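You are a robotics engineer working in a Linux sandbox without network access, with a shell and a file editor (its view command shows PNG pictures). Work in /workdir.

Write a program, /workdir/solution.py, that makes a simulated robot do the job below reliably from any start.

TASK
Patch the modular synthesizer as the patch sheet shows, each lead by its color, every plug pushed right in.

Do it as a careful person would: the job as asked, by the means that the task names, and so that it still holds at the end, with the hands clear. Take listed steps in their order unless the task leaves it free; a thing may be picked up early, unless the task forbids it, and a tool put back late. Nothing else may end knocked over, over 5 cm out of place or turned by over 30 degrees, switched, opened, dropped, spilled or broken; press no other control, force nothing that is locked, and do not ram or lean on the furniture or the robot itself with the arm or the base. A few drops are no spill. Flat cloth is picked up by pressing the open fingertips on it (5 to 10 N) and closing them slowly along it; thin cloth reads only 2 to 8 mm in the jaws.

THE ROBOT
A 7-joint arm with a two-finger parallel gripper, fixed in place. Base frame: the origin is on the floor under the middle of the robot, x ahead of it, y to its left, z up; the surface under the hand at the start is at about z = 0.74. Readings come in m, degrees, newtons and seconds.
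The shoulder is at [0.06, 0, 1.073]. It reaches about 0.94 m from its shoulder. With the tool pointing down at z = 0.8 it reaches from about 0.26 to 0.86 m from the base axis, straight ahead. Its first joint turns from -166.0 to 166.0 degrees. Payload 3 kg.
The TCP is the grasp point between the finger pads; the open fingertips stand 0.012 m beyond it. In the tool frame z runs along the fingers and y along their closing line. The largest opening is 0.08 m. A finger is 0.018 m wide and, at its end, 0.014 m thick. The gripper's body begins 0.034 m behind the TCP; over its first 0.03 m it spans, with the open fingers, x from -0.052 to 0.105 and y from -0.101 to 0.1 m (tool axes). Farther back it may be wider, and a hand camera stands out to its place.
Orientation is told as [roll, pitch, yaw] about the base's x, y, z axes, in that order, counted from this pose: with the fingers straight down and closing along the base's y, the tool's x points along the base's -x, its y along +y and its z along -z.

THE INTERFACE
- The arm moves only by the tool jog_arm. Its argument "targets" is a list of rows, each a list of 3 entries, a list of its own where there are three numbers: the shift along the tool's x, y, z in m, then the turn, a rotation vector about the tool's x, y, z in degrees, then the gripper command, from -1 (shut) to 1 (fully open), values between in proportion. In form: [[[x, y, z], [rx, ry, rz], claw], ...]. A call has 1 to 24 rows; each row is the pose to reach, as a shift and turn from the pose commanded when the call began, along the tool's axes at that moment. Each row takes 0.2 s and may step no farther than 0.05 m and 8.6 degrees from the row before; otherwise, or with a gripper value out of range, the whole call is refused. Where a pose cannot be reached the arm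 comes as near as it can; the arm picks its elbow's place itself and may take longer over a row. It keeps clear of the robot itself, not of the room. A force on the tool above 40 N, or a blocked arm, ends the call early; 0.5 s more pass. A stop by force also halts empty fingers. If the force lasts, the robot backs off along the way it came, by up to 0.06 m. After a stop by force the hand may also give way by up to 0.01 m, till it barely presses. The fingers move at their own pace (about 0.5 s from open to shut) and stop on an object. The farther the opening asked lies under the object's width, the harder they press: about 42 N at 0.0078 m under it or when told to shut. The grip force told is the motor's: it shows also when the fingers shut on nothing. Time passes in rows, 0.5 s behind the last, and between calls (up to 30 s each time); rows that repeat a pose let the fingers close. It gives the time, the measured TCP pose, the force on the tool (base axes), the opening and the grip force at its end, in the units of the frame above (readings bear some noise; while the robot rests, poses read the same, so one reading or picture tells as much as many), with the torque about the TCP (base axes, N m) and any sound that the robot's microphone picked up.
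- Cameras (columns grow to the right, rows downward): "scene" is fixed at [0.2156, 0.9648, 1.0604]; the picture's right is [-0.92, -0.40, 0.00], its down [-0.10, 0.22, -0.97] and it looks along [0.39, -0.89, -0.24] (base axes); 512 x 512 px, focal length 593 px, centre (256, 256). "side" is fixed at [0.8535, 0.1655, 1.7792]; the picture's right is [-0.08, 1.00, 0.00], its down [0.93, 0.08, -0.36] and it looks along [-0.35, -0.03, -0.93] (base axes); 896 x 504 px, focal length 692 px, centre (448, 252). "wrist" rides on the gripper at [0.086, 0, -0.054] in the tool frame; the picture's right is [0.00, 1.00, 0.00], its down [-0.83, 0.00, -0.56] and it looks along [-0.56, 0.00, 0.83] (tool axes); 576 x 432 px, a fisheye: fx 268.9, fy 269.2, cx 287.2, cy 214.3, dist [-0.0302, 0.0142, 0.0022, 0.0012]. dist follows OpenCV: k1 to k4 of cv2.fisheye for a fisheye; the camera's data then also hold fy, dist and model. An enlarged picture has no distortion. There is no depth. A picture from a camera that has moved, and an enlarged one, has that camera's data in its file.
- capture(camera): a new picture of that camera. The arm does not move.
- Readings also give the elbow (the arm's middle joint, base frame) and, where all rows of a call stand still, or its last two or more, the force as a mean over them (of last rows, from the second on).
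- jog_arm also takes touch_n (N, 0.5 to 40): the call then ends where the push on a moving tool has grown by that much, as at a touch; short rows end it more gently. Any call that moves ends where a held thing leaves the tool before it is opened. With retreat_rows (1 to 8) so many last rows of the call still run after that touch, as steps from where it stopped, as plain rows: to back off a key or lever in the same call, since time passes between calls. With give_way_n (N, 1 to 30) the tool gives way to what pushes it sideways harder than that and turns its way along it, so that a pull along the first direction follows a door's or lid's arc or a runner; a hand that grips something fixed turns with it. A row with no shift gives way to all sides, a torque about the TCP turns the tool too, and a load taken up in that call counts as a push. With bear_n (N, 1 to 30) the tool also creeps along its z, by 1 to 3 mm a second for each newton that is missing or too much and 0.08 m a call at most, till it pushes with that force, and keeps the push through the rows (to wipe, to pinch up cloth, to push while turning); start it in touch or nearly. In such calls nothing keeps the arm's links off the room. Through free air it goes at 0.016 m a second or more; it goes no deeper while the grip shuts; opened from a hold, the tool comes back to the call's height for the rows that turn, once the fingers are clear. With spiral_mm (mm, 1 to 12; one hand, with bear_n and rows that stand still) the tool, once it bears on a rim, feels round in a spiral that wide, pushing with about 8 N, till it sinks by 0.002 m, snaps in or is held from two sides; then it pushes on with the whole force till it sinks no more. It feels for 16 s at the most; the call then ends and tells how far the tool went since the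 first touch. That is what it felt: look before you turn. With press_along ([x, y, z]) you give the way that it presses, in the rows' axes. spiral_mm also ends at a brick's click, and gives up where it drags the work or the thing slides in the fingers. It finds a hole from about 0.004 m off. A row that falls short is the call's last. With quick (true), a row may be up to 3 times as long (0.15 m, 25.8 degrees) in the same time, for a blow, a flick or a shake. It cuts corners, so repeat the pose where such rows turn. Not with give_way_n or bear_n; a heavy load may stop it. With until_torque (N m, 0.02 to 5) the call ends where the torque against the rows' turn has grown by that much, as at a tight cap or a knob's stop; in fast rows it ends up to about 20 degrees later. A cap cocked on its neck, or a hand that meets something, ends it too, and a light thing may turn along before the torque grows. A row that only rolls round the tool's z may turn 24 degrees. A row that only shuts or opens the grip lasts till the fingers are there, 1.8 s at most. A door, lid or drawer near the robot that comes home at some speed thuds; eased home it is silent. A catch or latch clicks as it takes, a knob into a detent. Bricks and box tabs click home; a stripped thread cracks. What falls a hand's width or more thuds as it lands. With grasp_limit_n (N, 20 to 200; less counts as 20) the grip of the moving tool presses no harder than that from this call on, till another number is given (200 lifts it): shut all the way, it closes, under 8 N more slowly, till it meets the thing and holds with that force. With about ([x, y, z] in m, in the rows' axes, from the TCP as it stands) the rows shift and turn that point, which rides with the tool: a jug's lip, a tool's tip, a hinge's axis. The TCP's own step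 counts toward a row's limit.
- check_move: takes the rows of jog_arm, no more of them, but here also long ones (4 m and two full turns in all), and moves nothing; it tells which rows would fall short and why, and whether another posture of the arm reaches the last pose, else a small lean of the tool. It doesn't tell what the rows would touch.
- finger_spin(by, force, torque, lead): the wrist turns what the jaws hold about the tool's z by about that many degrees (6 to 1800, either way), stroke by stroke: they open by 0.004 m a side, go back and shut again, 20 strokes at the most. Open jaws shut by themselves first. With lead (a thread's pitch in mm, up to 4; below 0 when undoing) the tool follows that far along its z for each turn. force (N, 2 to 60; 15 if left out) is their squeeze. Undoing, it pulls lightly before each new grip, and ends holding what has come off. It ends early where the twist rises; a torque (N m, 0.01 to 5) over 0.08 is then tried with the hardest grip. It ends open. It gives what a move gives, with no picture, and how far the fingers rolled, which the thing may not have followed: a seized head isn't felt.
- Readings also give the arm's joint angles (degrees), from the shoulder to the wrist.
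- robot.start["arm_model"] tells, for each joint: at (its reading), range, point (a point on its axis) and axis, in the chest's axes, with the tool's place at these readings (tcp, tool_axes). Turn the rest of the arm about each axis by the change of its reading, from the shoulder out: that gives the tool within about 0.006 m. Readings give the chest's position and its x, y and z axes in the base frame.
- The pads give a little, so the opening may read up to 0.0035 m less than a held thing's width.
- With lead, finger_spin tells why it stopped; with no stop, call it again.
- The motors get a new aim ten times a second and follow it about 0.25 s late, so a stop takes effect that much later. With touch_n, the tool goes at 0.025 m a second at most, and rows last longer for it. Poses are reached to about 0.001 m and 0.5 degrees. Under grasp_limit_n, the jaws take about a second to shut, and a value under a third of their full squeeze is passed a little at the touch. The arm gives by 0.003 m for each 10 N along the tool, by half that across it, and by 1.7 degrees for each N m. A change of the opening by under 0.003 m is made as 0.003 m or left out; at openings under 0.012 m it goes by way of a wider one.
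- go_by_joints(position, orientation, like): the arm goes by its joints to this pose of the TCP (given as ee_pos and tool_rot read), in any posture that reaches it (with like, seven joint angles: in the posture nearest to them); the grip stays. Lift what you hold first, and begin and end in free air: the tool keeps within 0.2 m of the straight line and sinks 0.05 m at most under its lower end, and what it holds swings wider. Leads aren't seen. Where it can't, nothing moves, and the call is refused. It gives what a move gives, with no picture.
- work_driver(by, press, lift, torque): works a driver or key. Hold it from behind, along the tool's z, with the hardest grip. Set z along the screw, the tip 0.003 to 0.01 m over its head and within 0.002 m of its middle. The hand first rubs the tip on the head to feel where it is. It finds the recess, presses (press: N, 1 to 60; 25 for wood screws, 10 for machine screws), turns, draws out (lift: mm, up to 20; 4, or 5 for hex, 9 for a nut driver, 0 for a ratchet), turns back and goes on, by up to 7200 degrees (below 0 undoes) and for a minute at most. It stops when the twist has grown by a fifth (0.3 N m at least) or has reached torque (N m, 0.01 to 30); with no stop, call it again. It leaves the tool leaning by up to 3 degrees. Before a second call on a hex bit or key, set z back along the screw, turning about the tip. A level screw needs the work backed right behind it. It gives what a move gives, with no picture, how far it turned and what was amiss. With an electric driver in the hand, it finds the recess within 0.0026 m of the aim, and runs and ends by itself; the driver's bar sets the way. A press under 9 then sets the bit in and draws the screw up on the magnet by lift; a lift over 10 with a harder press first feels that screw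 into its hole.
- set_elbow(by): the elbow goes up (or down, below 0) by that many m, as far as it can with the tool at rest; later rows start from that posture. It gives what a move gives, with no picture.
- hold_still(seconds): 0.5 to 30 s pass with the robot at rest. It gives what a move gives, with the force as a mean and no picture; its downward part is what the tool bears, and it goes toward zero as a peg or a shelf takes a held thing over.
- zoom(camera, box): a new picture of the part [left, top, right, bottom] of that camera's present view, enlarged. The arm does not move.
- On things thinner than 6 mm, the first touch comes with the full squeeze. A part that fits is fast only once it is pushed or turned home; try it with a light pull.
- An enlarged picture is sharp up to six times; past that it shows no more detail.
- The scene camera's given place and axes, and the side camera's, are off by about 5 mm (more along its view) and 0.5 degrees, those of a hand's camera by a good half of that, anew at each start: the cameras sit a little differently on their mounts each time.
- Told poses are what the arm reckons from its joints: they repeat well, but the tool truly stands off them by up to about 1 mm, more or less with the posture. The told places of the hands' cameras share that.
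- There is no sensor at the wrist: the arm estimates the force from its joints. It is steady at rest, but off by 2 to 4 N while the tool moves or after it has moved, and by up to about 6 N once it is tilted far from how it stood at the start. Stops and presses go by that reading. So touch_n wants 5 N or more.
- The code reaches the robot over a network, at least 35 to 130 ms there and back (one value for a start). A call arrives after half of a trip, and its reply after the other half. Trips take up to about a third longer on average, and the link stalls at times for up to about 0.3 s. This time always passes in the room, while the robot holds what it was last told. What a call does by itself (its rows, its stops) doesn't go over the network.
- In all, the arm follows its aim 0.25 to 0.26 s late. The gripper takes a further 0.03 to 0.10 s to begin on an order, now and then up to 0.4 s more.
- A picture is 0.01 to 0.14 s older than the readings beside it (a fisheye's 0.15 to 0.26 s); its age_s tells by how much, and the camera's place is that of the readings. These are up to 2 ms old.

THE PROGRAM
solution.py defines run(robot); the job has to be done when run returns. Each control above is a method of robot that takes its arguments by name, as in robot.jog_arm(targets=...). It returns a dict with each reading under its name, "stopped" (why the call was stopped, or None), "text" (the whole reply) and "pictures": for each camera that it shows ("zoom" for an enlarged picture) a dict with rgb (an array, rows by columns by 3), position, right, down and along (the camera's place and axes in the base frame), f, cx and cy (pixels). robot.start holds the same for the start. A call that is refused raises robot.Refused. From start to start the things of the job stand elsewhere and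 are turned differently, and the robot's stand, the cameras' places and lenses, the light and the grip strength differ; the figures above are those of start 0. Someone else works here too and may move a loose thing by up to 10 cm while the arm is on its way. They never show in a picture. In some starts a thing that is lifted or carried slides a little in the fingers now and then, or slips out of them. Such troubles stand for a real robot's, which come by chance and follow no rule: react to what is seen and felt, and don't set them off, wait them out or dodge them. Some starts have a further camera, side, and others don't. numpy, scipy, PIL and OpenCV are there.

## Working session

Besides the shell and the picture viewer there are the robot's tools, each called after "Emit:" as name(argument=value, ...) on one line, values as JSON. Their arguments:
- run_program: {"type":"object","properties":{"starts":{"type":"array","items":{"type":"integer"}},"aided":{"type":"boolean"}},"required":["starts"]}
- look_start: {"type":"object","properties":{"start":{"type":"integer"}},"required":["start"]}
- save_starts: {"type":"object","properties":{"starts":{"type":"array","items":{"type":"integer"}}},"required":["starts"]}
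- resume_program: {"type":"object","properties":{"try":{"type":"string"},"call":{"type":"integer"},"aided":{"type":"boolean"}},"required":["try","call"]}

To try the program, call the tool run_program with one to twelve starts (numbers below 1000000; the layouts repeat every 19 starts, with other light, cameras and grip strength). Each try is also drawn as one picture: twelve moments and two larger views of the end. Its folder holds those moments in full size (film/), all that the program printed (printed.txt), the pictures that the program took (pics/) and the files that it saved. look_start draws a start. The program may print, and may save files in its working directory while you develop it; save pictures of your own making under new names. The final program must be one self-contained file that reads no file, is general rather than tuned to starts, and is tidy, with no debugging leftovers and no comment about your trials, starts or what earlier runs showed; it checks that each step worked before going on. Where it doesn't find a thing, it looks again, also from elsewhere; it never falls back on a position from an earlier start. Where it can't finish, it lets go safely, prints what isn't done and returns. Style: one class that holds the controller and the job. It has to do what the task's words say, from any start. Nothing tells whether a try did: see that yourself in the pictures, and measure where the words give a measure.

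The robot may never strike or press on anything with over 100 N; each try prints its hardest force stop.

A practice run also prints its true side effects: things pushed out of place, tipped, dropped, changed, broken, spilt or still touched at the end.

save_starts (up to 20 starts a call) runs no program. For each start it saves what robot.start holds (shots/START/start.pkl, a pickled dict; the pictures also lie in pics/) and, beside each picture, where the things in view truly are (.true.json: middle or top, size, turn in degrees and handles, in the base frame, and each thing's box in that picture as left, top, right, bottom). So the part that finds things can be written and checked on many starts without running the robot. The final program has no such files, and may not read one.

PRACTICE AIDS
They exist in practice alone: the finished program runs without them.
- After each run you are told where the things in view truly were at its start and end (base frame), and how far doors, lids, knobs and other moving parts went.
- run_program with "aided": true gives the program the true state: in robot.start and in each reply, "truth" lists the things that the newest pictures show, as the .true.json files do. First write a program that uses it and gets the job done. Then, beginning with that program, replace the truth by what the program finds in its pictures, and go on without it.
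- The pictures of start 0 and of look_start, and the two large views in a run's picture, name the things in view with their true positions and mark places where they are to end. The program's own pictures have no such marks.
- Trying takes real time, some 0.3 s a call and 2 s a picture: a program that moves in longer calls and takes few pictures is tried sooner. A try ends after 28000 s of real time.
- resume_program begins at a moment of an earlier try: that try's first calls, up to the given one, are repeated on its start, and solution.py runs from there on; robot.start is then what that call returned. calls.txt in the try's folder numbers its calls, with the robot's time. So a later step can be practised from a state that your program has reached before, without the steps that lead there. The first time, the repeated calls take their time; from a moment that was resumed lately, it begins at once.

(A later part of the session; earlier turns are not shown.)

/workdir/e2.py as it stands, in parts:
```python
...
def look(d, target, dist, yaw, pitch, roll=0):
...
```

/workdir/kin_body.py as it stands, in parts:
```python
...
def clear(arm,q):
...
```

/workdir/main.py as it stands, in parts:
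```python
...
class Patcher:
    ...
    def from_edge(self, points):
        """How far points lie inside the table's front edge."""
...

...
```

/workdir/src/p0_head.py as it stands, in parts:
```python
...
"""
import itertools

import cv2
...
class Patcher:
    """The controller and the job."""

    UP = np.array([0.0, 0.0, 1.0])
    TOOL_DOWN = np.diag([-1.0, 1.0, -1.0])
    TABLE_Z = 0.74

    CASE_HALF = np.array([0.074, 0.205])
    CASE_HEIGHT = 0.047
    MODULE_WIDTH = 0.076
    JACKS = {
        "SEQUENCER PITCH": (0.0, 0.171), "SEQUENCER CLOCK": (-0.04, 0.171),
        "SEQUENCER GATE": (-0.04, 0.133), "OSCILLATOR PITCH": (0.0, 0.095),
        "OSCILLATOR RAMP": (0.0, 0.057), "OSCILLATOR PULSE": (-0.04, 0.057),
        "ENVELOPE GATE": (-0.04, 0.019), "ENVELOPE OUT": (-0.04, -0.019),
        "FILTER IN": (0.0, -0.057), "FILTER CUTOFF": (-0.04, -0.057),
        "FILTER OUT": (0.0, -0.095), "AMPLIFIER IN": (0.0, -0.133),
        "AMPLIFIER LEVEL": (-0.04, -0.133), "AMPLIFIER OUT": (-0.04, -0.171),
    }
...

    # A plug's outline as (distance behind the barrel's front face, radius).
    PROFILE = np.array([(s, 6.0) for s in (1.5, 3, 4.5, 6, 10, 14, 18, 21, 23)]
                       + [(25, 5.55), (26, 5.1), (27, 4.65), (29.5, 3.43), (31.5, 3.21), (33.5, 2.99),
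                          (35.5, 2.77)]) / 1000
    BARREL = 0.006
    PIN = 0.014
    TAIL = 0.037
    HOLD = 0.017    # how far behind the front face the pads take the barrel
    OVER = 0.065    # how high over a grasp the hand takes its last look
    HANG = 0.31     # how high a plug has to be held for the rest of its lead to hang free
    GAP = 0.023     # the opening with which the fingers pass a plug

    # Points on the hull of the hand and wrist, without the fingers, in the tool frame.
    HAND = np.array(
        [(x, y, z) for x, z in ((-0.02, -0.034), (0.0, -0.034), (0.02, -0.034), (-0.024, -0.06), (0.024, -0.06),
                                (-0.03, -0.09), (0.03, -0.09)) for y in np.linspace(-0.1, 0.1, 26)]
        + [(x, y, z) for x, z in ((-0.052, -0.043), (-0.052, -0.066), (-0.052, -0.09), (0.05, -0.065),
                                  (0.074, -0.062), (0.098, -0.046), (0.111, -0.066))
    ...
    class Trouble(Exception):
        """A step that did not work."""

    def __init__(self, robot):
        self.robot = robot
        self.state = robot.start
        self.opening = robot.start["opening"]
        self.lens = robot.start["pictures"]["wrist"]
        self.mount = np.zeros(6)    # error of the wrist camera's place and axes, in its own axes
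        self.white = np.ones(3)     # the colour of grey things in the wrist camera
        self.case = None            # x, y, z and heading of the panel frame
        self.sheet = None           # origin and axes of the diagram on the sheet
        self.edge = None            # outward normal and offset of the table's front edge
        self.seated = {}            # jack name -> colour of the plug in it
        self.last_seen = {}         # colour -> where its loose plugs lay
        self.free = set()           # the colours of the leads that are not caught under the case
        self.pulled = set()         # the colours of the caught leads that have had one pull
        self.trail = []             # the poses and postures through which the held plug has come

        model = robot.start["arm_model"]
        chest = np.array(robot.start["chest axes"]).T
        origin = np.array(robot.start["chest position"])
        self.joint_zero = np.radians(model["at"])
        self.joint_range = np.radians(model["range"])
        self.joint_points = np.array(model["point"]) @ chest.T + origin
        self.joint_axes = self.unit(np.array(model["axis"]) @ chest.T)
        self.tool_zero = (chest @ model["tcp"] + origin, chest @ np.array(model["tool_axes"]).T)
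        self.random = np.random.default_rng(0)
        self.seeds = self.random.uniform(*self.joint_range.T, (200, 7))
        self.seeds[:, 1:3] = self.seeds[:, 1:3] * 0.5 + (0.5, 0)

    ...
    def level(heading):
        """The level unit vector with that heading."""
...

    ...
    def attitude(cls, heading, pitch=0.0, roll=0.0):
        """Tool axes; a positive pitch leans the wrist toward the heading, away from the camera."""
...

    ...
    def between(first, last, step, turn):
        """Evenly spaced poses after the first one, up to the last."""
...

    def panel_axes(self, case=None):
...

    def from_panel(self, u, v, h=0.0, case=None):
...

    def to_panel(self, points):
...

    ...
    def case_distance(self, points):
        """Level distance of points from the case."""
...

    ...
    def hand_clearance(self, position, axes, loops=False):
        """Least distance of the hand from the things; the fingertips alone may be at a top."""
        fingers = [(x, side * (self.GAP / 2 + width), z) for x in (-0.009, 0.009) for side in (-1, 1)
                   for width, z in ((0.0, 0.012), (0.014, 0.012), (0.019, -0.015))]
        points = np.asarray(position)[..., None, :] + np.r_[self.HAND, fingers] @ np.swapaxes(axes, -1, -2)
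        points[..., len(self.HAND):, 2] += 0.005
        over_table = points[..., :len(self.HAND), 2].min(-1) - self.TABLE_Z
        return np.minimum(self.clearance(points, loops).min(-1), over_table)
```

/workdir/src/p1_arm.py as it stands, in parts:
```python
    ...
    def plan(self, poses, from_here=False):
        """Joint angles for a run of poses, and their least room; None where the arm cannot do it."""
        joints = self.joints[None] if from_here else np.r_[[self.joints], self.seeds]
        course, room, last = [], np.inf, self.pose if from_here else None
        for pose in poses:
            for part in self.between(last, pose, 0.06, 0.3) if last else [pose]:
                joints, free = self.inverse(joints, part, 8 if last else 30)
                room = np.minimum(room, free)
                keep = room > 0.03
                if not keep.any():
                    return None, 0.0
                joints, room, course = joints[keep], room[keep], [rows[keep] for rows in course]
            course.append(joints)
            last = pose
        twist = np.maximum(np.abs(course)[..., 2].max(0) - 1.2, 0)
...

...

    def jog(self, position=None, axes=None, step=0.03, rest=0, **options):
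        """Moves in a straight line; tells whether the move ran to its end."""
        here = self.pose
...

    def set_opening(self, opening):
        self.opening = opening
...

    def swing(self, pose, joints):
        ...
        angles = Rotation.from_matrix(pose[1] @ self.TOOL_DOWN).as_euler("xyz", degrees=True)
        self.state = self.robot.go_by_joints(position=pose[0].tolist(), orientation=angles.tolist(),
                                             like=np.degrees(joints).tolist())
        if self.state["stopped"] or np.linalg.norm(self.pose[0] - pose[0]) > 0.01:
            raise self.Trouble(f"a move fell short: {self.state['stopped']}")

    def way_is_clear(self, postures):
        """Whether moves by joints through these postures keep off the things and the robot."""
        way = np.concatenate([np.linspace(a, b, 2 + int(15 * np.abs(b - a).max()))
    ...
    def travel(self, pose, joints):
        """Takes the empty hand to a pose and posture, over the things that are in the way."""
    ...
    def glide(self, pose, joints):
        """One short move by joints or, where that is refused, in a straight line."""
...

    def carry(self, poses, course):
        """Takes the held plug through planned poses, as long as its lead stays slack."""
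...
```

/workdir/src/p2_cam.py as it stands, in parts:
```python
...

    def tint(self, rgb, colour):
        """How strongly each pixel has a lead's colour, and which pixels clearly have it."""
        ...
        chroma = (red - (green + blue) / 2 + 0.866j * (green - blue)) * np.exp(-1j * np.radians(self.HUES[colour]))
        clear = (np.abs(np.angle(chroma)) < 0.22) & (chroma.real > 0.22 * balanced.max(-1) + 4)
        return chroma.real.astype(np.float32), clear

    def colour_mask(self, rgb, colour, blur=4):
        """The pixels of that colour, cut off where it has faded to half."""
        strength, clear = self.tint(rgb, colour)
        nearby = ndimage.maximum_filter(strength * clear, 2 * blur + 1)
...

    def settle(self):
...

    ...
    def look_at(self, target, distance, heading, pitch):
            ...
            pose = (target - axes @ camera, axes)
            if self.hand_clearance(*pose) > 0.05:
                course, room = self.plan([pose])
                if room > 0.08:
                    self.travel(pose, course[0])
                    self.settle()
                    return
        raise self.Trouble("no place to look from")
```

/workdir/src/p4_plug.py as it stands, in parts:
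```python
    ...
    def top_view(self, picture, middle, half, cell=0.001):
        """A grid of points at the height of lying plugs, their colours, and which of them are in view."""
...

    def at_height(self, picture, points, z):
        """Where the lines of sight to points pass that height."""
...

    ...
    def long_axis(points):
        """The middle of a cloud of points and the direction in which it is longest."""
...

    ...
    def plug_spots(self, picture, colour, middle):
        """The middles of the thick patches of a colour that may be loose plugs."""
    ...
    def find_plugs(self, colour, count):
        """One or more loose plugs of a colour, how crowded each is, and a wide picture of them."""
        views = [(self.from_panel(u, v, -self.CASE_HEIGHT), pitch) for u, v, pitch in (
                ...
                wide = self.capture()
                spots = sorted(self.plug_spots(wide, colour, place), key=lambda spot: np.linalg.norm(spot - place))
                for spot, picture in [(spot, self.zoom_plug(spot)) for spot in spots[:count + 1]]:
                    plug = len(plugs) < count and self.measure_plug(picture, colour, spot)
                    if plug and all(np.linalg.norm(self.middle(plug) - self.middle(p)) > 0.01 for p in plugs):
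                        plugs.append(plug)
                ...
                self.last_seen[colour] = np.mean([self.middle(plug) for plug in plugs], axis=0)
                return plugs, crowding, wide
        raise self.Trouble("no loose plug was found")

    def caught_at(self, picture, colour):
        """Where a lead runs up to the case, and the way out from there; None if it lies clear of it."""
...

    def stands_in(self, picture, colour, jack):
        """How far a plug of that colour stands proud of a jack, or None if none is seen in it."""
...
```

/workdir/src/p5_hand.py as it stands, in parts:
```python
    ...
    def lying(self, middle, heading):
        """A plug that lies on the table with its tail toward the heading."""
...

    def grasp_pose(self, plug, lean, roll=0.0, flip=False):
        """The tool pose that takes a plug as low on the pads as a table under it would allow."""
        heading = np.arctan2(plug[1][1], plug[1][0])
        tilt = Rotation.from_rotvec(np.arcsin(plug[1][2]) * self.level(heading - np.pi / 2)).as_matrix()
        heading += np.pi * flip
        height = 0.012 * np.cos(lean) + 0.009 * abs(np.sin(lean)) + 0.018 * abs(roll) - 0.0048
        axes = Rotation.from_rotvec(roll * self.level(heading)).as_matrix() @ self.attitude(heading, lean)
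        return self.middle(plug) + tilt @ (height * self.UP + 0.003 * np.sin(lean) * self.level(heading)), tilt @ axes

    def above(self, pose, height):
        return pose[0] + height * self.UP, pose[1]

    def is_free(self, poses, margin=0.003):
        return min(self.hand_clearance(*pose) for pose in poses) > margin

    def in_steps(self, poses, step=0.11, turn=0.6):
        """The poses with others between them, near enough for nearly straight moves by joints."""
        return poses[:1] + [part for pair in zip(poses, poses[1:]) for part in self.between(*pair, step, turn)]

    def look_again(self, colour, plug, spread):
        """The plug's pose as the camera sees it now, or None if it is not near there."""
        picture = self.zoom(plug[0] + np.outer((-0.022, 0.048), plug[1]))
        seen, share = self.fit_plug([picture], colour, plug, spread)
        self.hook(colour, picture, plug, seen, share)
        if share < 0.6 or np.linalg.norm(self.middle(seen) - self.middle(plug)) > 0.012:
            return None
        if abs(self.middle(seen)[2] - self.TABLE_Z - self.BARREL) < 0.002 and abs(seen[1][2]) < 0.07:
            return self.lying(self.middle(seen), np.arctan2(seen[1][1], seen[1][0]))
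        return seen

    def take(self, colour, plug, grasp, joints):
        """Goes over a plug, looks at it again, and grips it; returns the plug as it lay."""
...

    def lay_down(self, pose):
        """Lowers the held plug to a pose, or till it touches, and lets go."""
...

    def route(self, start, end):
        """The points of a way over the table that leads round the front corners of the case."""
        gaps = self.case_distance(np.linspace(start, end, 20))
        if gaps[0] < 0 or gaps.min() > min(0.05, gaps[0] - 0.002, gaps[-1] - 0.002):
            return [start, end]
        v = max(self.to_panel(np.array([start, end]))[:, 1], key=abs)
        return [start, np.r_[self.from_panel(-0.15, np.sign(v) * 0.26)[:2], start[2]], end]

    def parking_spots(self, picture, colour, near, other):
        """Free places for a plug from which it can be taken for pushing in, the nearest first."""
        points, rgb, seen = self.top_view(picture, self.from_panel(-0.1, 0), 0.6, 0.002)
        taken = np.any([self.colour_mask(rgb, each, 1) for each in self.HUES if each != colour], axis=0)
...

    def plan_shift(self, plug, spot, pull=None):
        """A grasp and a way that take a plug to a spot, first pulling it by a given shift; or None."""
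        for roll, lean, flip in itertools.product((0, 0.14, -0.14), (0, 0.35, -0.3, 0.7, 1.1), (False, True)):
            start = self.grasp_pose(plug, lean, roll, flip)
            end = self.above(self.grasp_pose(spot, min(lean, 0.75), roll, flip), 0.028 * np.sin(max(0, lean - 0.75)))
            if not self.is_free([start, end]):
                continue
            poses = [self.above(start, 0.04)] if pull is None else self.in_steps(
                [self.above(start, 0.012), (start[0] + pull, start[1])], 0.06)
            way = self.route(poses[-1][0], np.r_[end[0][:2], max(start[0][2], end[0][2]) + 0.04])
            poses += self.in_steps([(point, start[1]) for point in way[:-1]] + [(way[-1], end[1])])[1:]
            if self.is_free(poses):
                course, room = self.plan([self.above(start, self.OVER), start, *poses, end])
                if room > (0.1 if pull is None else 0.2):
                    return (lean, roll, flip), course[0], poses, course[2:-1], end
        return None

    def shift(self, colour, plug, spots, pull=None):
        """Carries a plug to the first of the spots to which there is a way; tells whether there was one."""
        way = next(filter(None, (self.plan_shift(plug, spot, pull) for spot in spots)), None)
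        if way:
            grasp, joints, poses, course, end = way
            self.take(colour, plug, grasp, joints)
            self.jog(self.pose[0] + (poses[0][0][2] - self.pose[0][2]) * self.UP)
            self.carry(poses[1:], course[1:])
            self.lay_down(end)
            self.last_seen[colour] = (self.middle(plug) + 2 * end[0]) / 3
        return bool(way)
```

View /workdir/view/a.png

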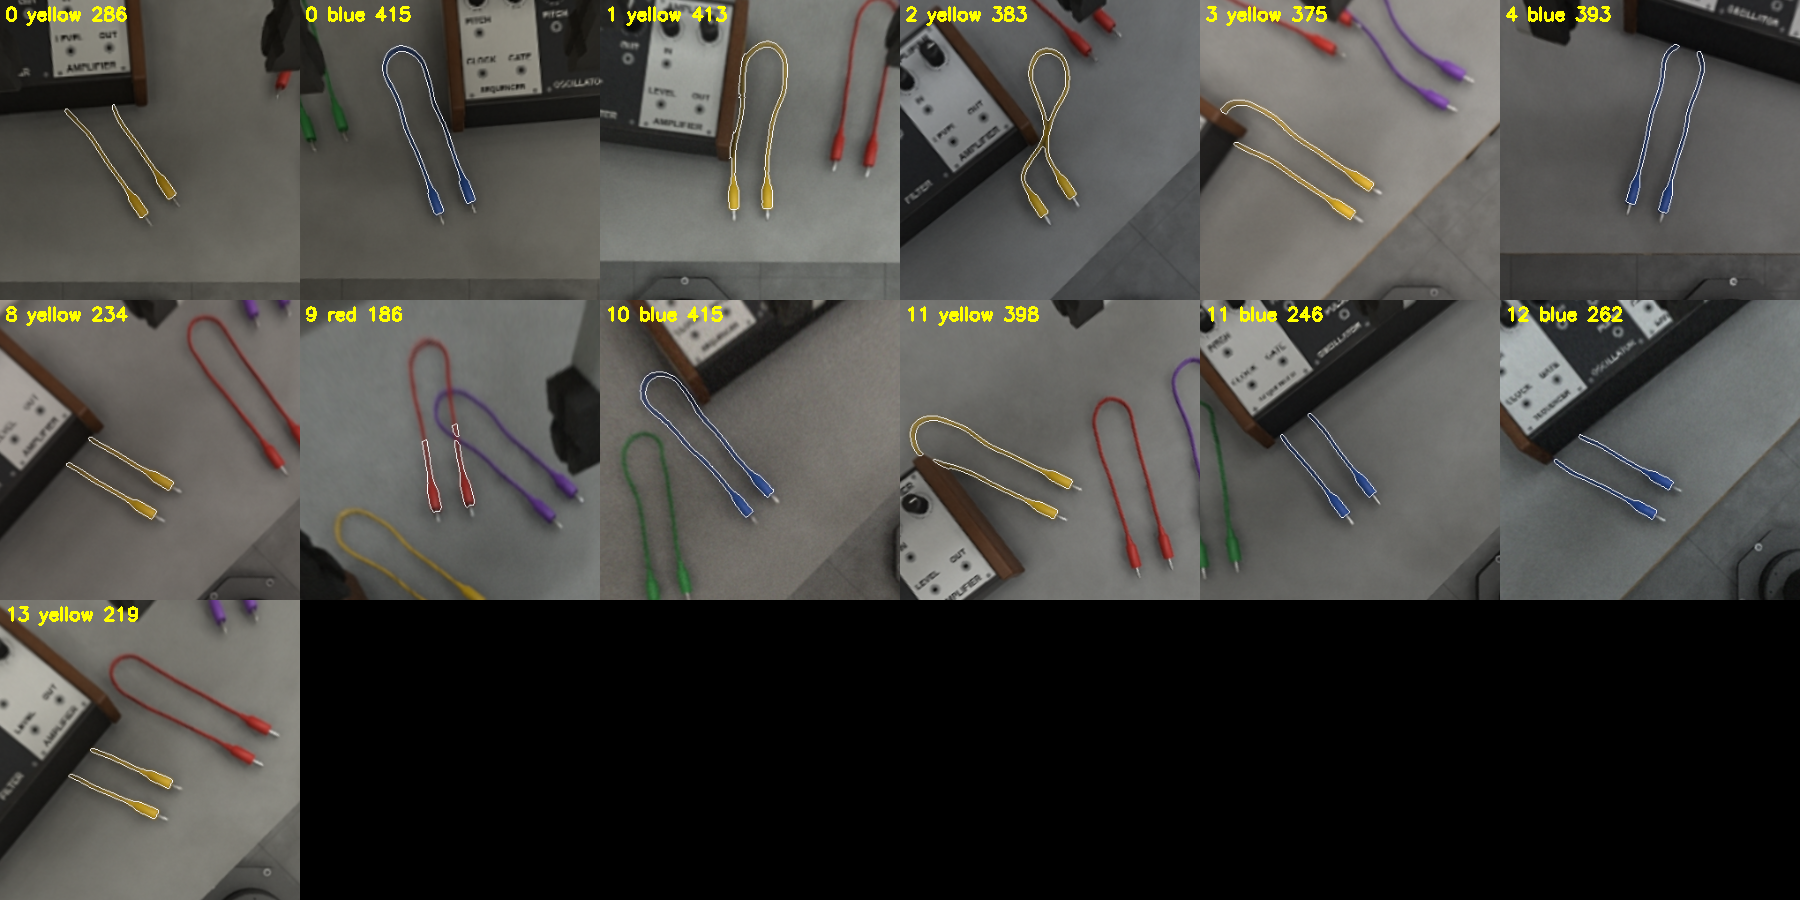

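```bash
cd /workdir; cp -r src src_bak1; python3 - <<'P'
def sub(p,a,b,n=1):
    s=open(p).read(); assert a in s,(p,a); open(p,'w').write(s.replace(a,b))
def cut(p,a,b,new):
    s=open(p).read(); i=s.index(a); j=s.index(b,i) if b else len(s); open(p,'w').write(s[:i]+new+s[j:])
H='src/p0_head.py'
sub(H,"import itertools\n","import collections\nimport itertools\n")
sub(H,"    MODULE_WIDTH = 0.076\n","    FRONT_FOOT = (-0.055, 0.17)\n    CHEEK = 0.1975\n    MODULE_WIDTH = 0.076\n")
sub(H,"    HOLD = 0.017 ","    LEAD = 0.41     # a lead's length without its pins\n    HOLD = 0.017 ")
sub(H,"HANG = 0.31     #","HANG = 0.345    #")
cut(H,"        self.free = set()","        self.trail = []",'''        self.overview = None        # the last wide picture of loose plugs
        self.pulls = collections.Counter()      # colour -> how often its lead was pulled from under the case
        self.snags = collections.Counter()      # colour -> how often its lead did not come along
        self.barred = []            # postures that the robot has refused
''')
sub(H,"over_table = points[..., :len(self.HAND), 2].min(-1) - self.TABLE_Z","over_table = points[..., 2].min(-1) - self.TABLE_Z")
A='src/p1_arm.py'
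sub(A,"                keep = room > 0.03\n","""                keep = room > 0.03
                for barred in self.barred:
                    keep &= np.abs(joints - barred).max(1) > 0.3
""")
cut(A,"    def jog(self","    def set_opening",'''    def follow(self, poses, **options):
        """Moves through poses that lie near one another; tells whether the move ran to its end."""
        position, axes = self.pose
        claw = float(np.clip(self.opening / 0.04 - 1, -1, 1))
        rows = [[((p - position) @ axes).tolist(), Rotation.from_matrix(axes.T @ r).as_rotvec(True).tolist(), claw]
                for p, r in poses]
        self.state = self.robot.jog_arm(targets=rows, **options)
        return not self.state["stopped"]

    def jog(self, position=None, axes=None, step=0.03, rest=0, **options):
        """Moves in a straight line; tells whether the move ran to its end."""
        here = self.pose
        goal = (here[0] if position is None else position, here[1] if axes is None else axes)
        poses = self.between(here, goal, step, 0.13) + [goal] * rest
        if not self.follow(poses[:24], **options):
            return False
        return len(poses) <= 24 or self.jog(*goal, step=step, rest=min(rest, 2), **options)

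''')
sub(A,'''        self.state = self.robot.go_by_joints(position=pose[0].tolist(), orientation=angles.tolist(),
                                             like=np.degrees(joints).tolist())
''','''        try:
            self.state = self.robot.go_by_joints(position=pose[0].tolist(), orientation=angles.tolist(),
                                                 like=np.degrees(joints).tolist())
        except self.robot.Refused:
            self.barred.append(joints)
            raise
''')
cut(A,"    def carry(self",None,'''    def carry(self, poses, course, limit=None):
        """Takes the held plug through planned poses; with a limit, slowly and no farther than that pull."""
        for pose, joints in zip(poses, course):
            self.trail.append((self.pose, self.joints))
            if limit:
                self.jog(*pose, touch_n=limit)
            if limit and "force" in (self.state["stopped"] or ""):
                raise self.Snag("the lead did not come along")
            if np.linalg.norm(self.pose[0] - pose[0]) > 0.005 or np.abs(self.joints - joints).max() > 0.1:
                self.glide(pose, joints)
            if self.state["opening"] < 0.001:
                raise self.Trouble("the lead slipped out of the fingers")
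            if np.linalg.norm(self.state["wrist_force"]) > 18:
                raise self.Snag("the lead caught on something")

''')
sub(H,'''        """A step that did not work."""
''','''        """A step that did not work."""

    class Snag(Trouble):
        """A lead that is held fast."""
''')
C='src/p2_cam.py'
sub(C,"def tint(self, rgb, colour):","def tint(self, rgb, colour, least=0.22):")
sub(C,"chroma.real > 0.22 * balanced","chroma.real > least * balanced")
sub(C,"def colour_mask(self, rgb, colour, blur=4):","def colour_mask(self, rgb, colour, blur=4, least=0.22):")
sub(C,"strength, clear = self.tint(rgb, colour)","strength, clear = self.tint(rgb, colour, least)")
sub(C,'''            if self.hand_clearance(*pose) > 0.05:
                course, room = self.plan([pose])
                if room > 0.08:
                    self.travel(pose, course[0])
                    self.settle()
                    return
''','''            course, room = self.plan([pose]) if self.hand_clearance(*pose, loops=True) > 0.04 else (None, 0)
            if room > 0.08:
                with contextlib.suppress(self.Trouble):
                    self.travel(pose, course[0])
                    return self.settle()
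''')
sub(H,"import collections\n","import collections\nimport contextlib\n")

G='src/p4_plug.py'
sub(G,'"""One or more loose plugs of a colour, how crowded each is, and a wide picture of them."""','"""One or more loose plugs of a colour, and how crowded each is."""')
sub(G,'''                spots = sorted(self.plug_spots(wide, colour, place), key=lambda spot: np.linalg.norm(spot - place))
''','''                spots = sorted(self.plug_spots(wide, colour, place), key=lambda spot: np.linalg.norm(spot - place))
                if spots and colour not in self.last_seen:
                    self.last_seen[colour] = spots[0]
''')
sub(G,"                return plugs, crowding, wide\n","                self.overview = wide\n                return plugs, crowding\n")
cut(G,"    def caught_at","    def stands_in",'''    def trace_lead(self, colour):
        """A grid of points round a lead in the overview, and which of them each colour covers."""
        points, rgb, seen = self.top_view(self.overview, self.last_seen[colour], 0.25)
        seen &= self.case_distance(points) > 0
        seen &= self.case_distance(self.at_height(self.overview, points, self.case[2])) > 0
        masks = {}
        for each in self.HUES:
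            labels, _ = ndimage.label(self.colour_mask(rgb, each, 2, 0.13) & seen, np.ones((3, 3)))
            masks[each] = (labels > 0) & (np.bincount(labels.ravel())[labels] > 60)
        return points, masks

    def caught_at(self, colour):
        """Where a lead goes under the case, and how much of it is there; None if it lies clear."""
        points, masks = self.trace_lead(colour)
        outlines, _ = cv2.findContours(masks[colour].astype(np.uint8), cv2.RETR_LIST, cv2.CHAIN_APPROX_NONE)
        hidden = self.LEAD - sum(cv2.arcLength(cv2.approxPolyDP(line, 2, True), True) for line in outlines) / 2000
        points = points[masks[colour]]
        tops = self.at_height(self.overview, points, self.case[2])
        touching = np.minimum(self.case_distance(points), self.case_distance(tops)) < 0.004
        if touching.any() and (hidden > 0.06 or self.snags[colour]):
            return points[touching].mean(0), hidden
        return None

    def cable_piece(self, colour):
        """A bit of a lead's cable near a plug that has room beside it, posed like a plug; or None."""
        points, masks = self.trace_lead(colour)
        from_plug = ndimage.distance_transform_edt(ndimage.distance_transform_edt(masks[colour]) < 4)
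        taken = ndimage.uniform_filter(np.any(list(masks.values()), axis=0).astype(float), 45)
        usable = masks[colour] & (from_plug > 30) & (self.case_distance(points) > 0.03) & (self.from_edge(points) > 0.01)
        if not usable.any():
            return None
        best = points[usable][np.argmin((taken + 0.0007 * np.abs(from_plug - 60))[usable])]
        middle, axis = self.long_axis(points[masks[colour] & (np.linalg.norm(points - best, axis=-1) < 0.01)])
        axis = axis if axis @ self.panel_axes()[0] > 0 else -axis
        return self.lying(middle, np.arctan2(axis[1], axis[0]))

''')

D='src/p5_hand.py'
cut(D,"    def grasp_pose","    def above",'''    def grasp_pose(self, plug, lean, roll=0.0, flip=False):
        """The tool pose that takes a plug as low on the pads as a table under it would allow."""
        heading = np.arctan2(plug[1][1], plug[1][0])
        turn = (Rotation.from_rotvec(np.arcsin(plug[1][2]) * self.level(heading - np.pi / 2))
                * Rotation.from_rotvec(roll * self.level(heading))).as_matrix()
        heading += np.pi * flip
        height = 0.012 * np.cos(lean) + 0.009 * abs(np.sin(lean)) + 0.018 * min(abs(roll), 0.14) - 0.0048
        offset = height * self.UP + 0.003 * np.sin(lean) * self.level(heading)
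        return self.middle(plug) + turn @ offset, turn @ self.attitude(heading, lean)

    def grasps(self, plug):
        """Tool poses that take a plug, the surest first; the last ones close along a wall of the case."""
        for roll, lean, flip in itertools.product((0, 0.14, -0.14, 0.4, -0.4), (0, 0.35, -0.3, 0.7, 1.1), (0, 1)):
            yield self.grasp_pose(plug, lean, roll, flip)
        for out, quarter, pitch in itertools.product((0.0, 0.005), range(4), (0, 0.35, -0.3, 0.7)):
            heading = self.case[3] + quarter * np.pi / 2
            axes = self.attitude(heading, pitch)
            position = self.middle(plug) - 0.004 * axes[:, 2] + out * np.sign(pitch) * self.level(heading)
            position[2] = max(position[2], self.TABLE_Z + 0.0135 + 0.003 * abs(pitch))
            if abs(plug[1] @ axes[:, 1]) < 0.75:
                yield position, axes

    def release_pose(self, plug, grasp, spot):
        """The tool pose that lays a plug on a spot, as flat as the grasp allows."""
        x, _, z = plug[1] @ grasp[1]
        lean = np.arctan2(z * np.sign(x), abs(x))
        allowed = np.clip(lean, -0.31, 0.79)
        return self.above(self.grasp_pose(spot, allowed, flip=x > 0), 0.028 * np.sin(abs(lean - allowed)))

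''')
cut(D,"    def take(self","    def lay_down",'''    def aim(self, colour, plug, grasp, spread):
        """The plug as it is seen now and the grasp moved along with it; None if it is not seen."""
        seen = self.look_again(colour, plug, spread)
        if not seen:
            return None
        turn = np.arctan2(np.cross(plug[1], seen[1])[2], plug[1][:2] @ seen[1][:2])
        turn = Rotation.from_rotvec(turn * self.UP).as_matrix()
        return seen, (self.middle(seen) + turn @ (grasp[0] - self.middle(plug)), turn @ grasp[1])

    def take(self, colour, plug, grasp, joints):
        """Goes over a plug, looks at it again and grips it; returns the plug as it lay.

        Without a colour it takes a bit of cable, and does not look.
        """
        self.set_opening(0.05)
        self.travel(self.above(grasp, self.OVER), joints)
        self.settle()
        aimed = colour and self.aim(colour, plug, grasp, (0.004, 0.004, 0.0003, 0.15, 0.01))
        if colour and not aimed and self.case_distance(self.middle(plug)) > 0.06:
            raise self.Trouble("the plug was no longer where it had been")
        plug, grasp = aimed or (plug, grasp)
        self.opening = self.GAP + 0.025 * abs(plug[1] @ grasp[1][:, 1])
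        self.jog(*self.above(grasp, 0.025), rest=2)
        self.jog(*grasp, step=0.003, rest=2, touch_n=8)
        if np.linalg.norm(self.pose[0] - grasp[0]) > 0.005:
            raise self.Trouble("something was under the fingers")
        plug, grasp = colour and self.aim(colour, plug, grasp, (0.004, 0.002, 0.0003, 0.1, 0.01)) or (plug, grasp)
        if np.linalg.norm(self.pose[0] - grasp[0]) > 0.002:
            self.jog(*grasp, step=0.003, rest=2, touch_n=8)
        self.set_opening(0.0)
        self.trail = [(self.pose, self.joints)]
        if not (0.008 if colour else 0.001) < self.state["opening"] < 0.018:
            raise self.Trouble("the fingers did not get it")
        return plug

''')
cut(D,"    def route(self","        \"\"\"Free places",'''    def route(self, start, end):
        """The points of a way over the table that leads round the front corners of the case."""
        gaps = self.case_distance(np.linspace(start, end, 20))
        if gaps[0] < 0 or gaps.min() > min(0.05, gaps[0] - 0.002, gaps[-1] - 0.002):
            return [start, end]
        v = max(self.to_panel(np.array([start, end]))[:, 1], key=abs)
        return [start, np.r_[self.from_panel(-0.13, np.sign(v) * 0.26)[:2], start[2]], end]

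    def parking_spots(self, colour, near, other):
''')
sub(D,"self.top_view(picture, self.from_panel(-0.1, 0), 0.6, 0.002)","self.top_view(self.overview, self.from_panel(-0.1, 0), 0.6, 0.002)")
cut(D,"    def plan_shift",None,'''    def plan_shift(self, plug, spot, pull=None):
        """A grasp and a way that take a plug to a spot, first pulling it by a given shift; or None."""
        for grasp in self.grasps(plug):
            end = self.release_pose(plug, grasp, spot)
            if not self.is_free([grasp, end]):
                continue
            start = [self.above(grasp, 0.04)] if pull is None else self.in_steps(
                [self.above(grasp, 0.012), (grasp[0] + pull, grasp[1])], 0.06)
            way = self.route(start[-1][0], np.r_[end[0][:2], max(grasp[0][2], end[0][2]) + 0.04])
            poses = start + self.in_steps([(point, grasp[1]) for point in way[:-1]] + [(way[-1], end[1])])[1:]
            if self.is_free(poses):
                course, room = self.plan([self.above(grasp, self.OVER), grasp, *poses, end])
                if room > (0.1 if pull is None else 0.2):
                    return grasp, course[0], poses, course[2:-1], end
        return None

    def shift(self, colour, plug, spots, pull=None, by_cable=False):
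        """Carries a plug to the first of the spots to which there is a way; tells whether there was one."""
        way = next(filter(None, (self.plan_shift(plug, spot, pull) for spot in spots)), None)
        if way:
            grasp, joints, poses, course, end = way
            self.take(None if by_cable else colour, plug, grasp, joints)
            self.jog(self.pose[0] + (poses[0][0][2] - self.pose[0][2]) * self.UP)
            self.carry(poses[1:], course[1:], None if pull is None else 16)
            self.lay_down(end)
            self.last_seen[colour] = (self.middle(plug) + 2 * end[0]) / 3
        return bool(way)

    def move_case(self, side, way):
        """Lifts a front corner of the case by its cheek and sets it down a little to the left or right."""
        back, left, _ = self.panel_axes()
        grasp = (self.from_panel(-0.09, side * self.CHEEK, -0.016), self.attitude(self.case[3]))
        course, _ = self.plan([self.above(grasp, 0.08), grasp])
        if not course:
            raise self.Trouble("the corner of the case was out of reach")
        self.set_opening(self.GAP)
        self.travel(self.above(grasp, 0.08), course[0])
        self.jog(*grasp, step=0.005, rest=2, touch_n=8)
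        self.jog(grasp[0] + 0.02 * back, step=0.001, rest=2, touch_n=5)
        self.set_opening(0.0)
        if not 0.011 < self.state["opening"] < 0.017:
            raise self.Trouble("the fingers did not get the cheek of the case")
        position, axes = self.pose
        steps = ((0, 8), (0, 16), (8, 18), (17, 19), (25, 20), (34, 21), (42, 22), (42, 22), (42, 13), (40, 7))
        self.follow([(position + (way * aside * left + up * self.UP) / 1000, axes) for aside, up in steps])
        self.set_opening(self.GAP)
        self.jog(self.pose[0] - 0.01 * back)
        self.jog(self.pose[0] + 0.1 * self.UP)

''')
P
sed -n 1,200p src/p1_arm.py | grep -n "def " | tr '\n' ' '
```

```text
3:    def forward(self, joints): 17:    def tool_pose(self, joints): 21:    def joint_room(self, joints): 24:    def inverse(self, joints, pose, rounds): 41:    def arm_room(self, joints): 51:    def plan(self, poses, from_here=False): 75:    def joints(self): 79:    def pose(self): 83:    def follow(self, poses, **options): 92:    def jog(self, position=None, axes=None, step=0.03, rest=0, **options): 101:    def set_opening(self, opening): 105:    def swing(self, pose, joints): 117:    def way_is_clear(self, postures): 124:        def keeps(room, enough, growth): 133:    def raised(self, joints, height): 140:    def ways_to(self, joints, plain): 151:    def travel(self, pose, joints): 166:    def glide(self, pose, joints): 174:    def carry(self, poses, course, limit=None): 
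```

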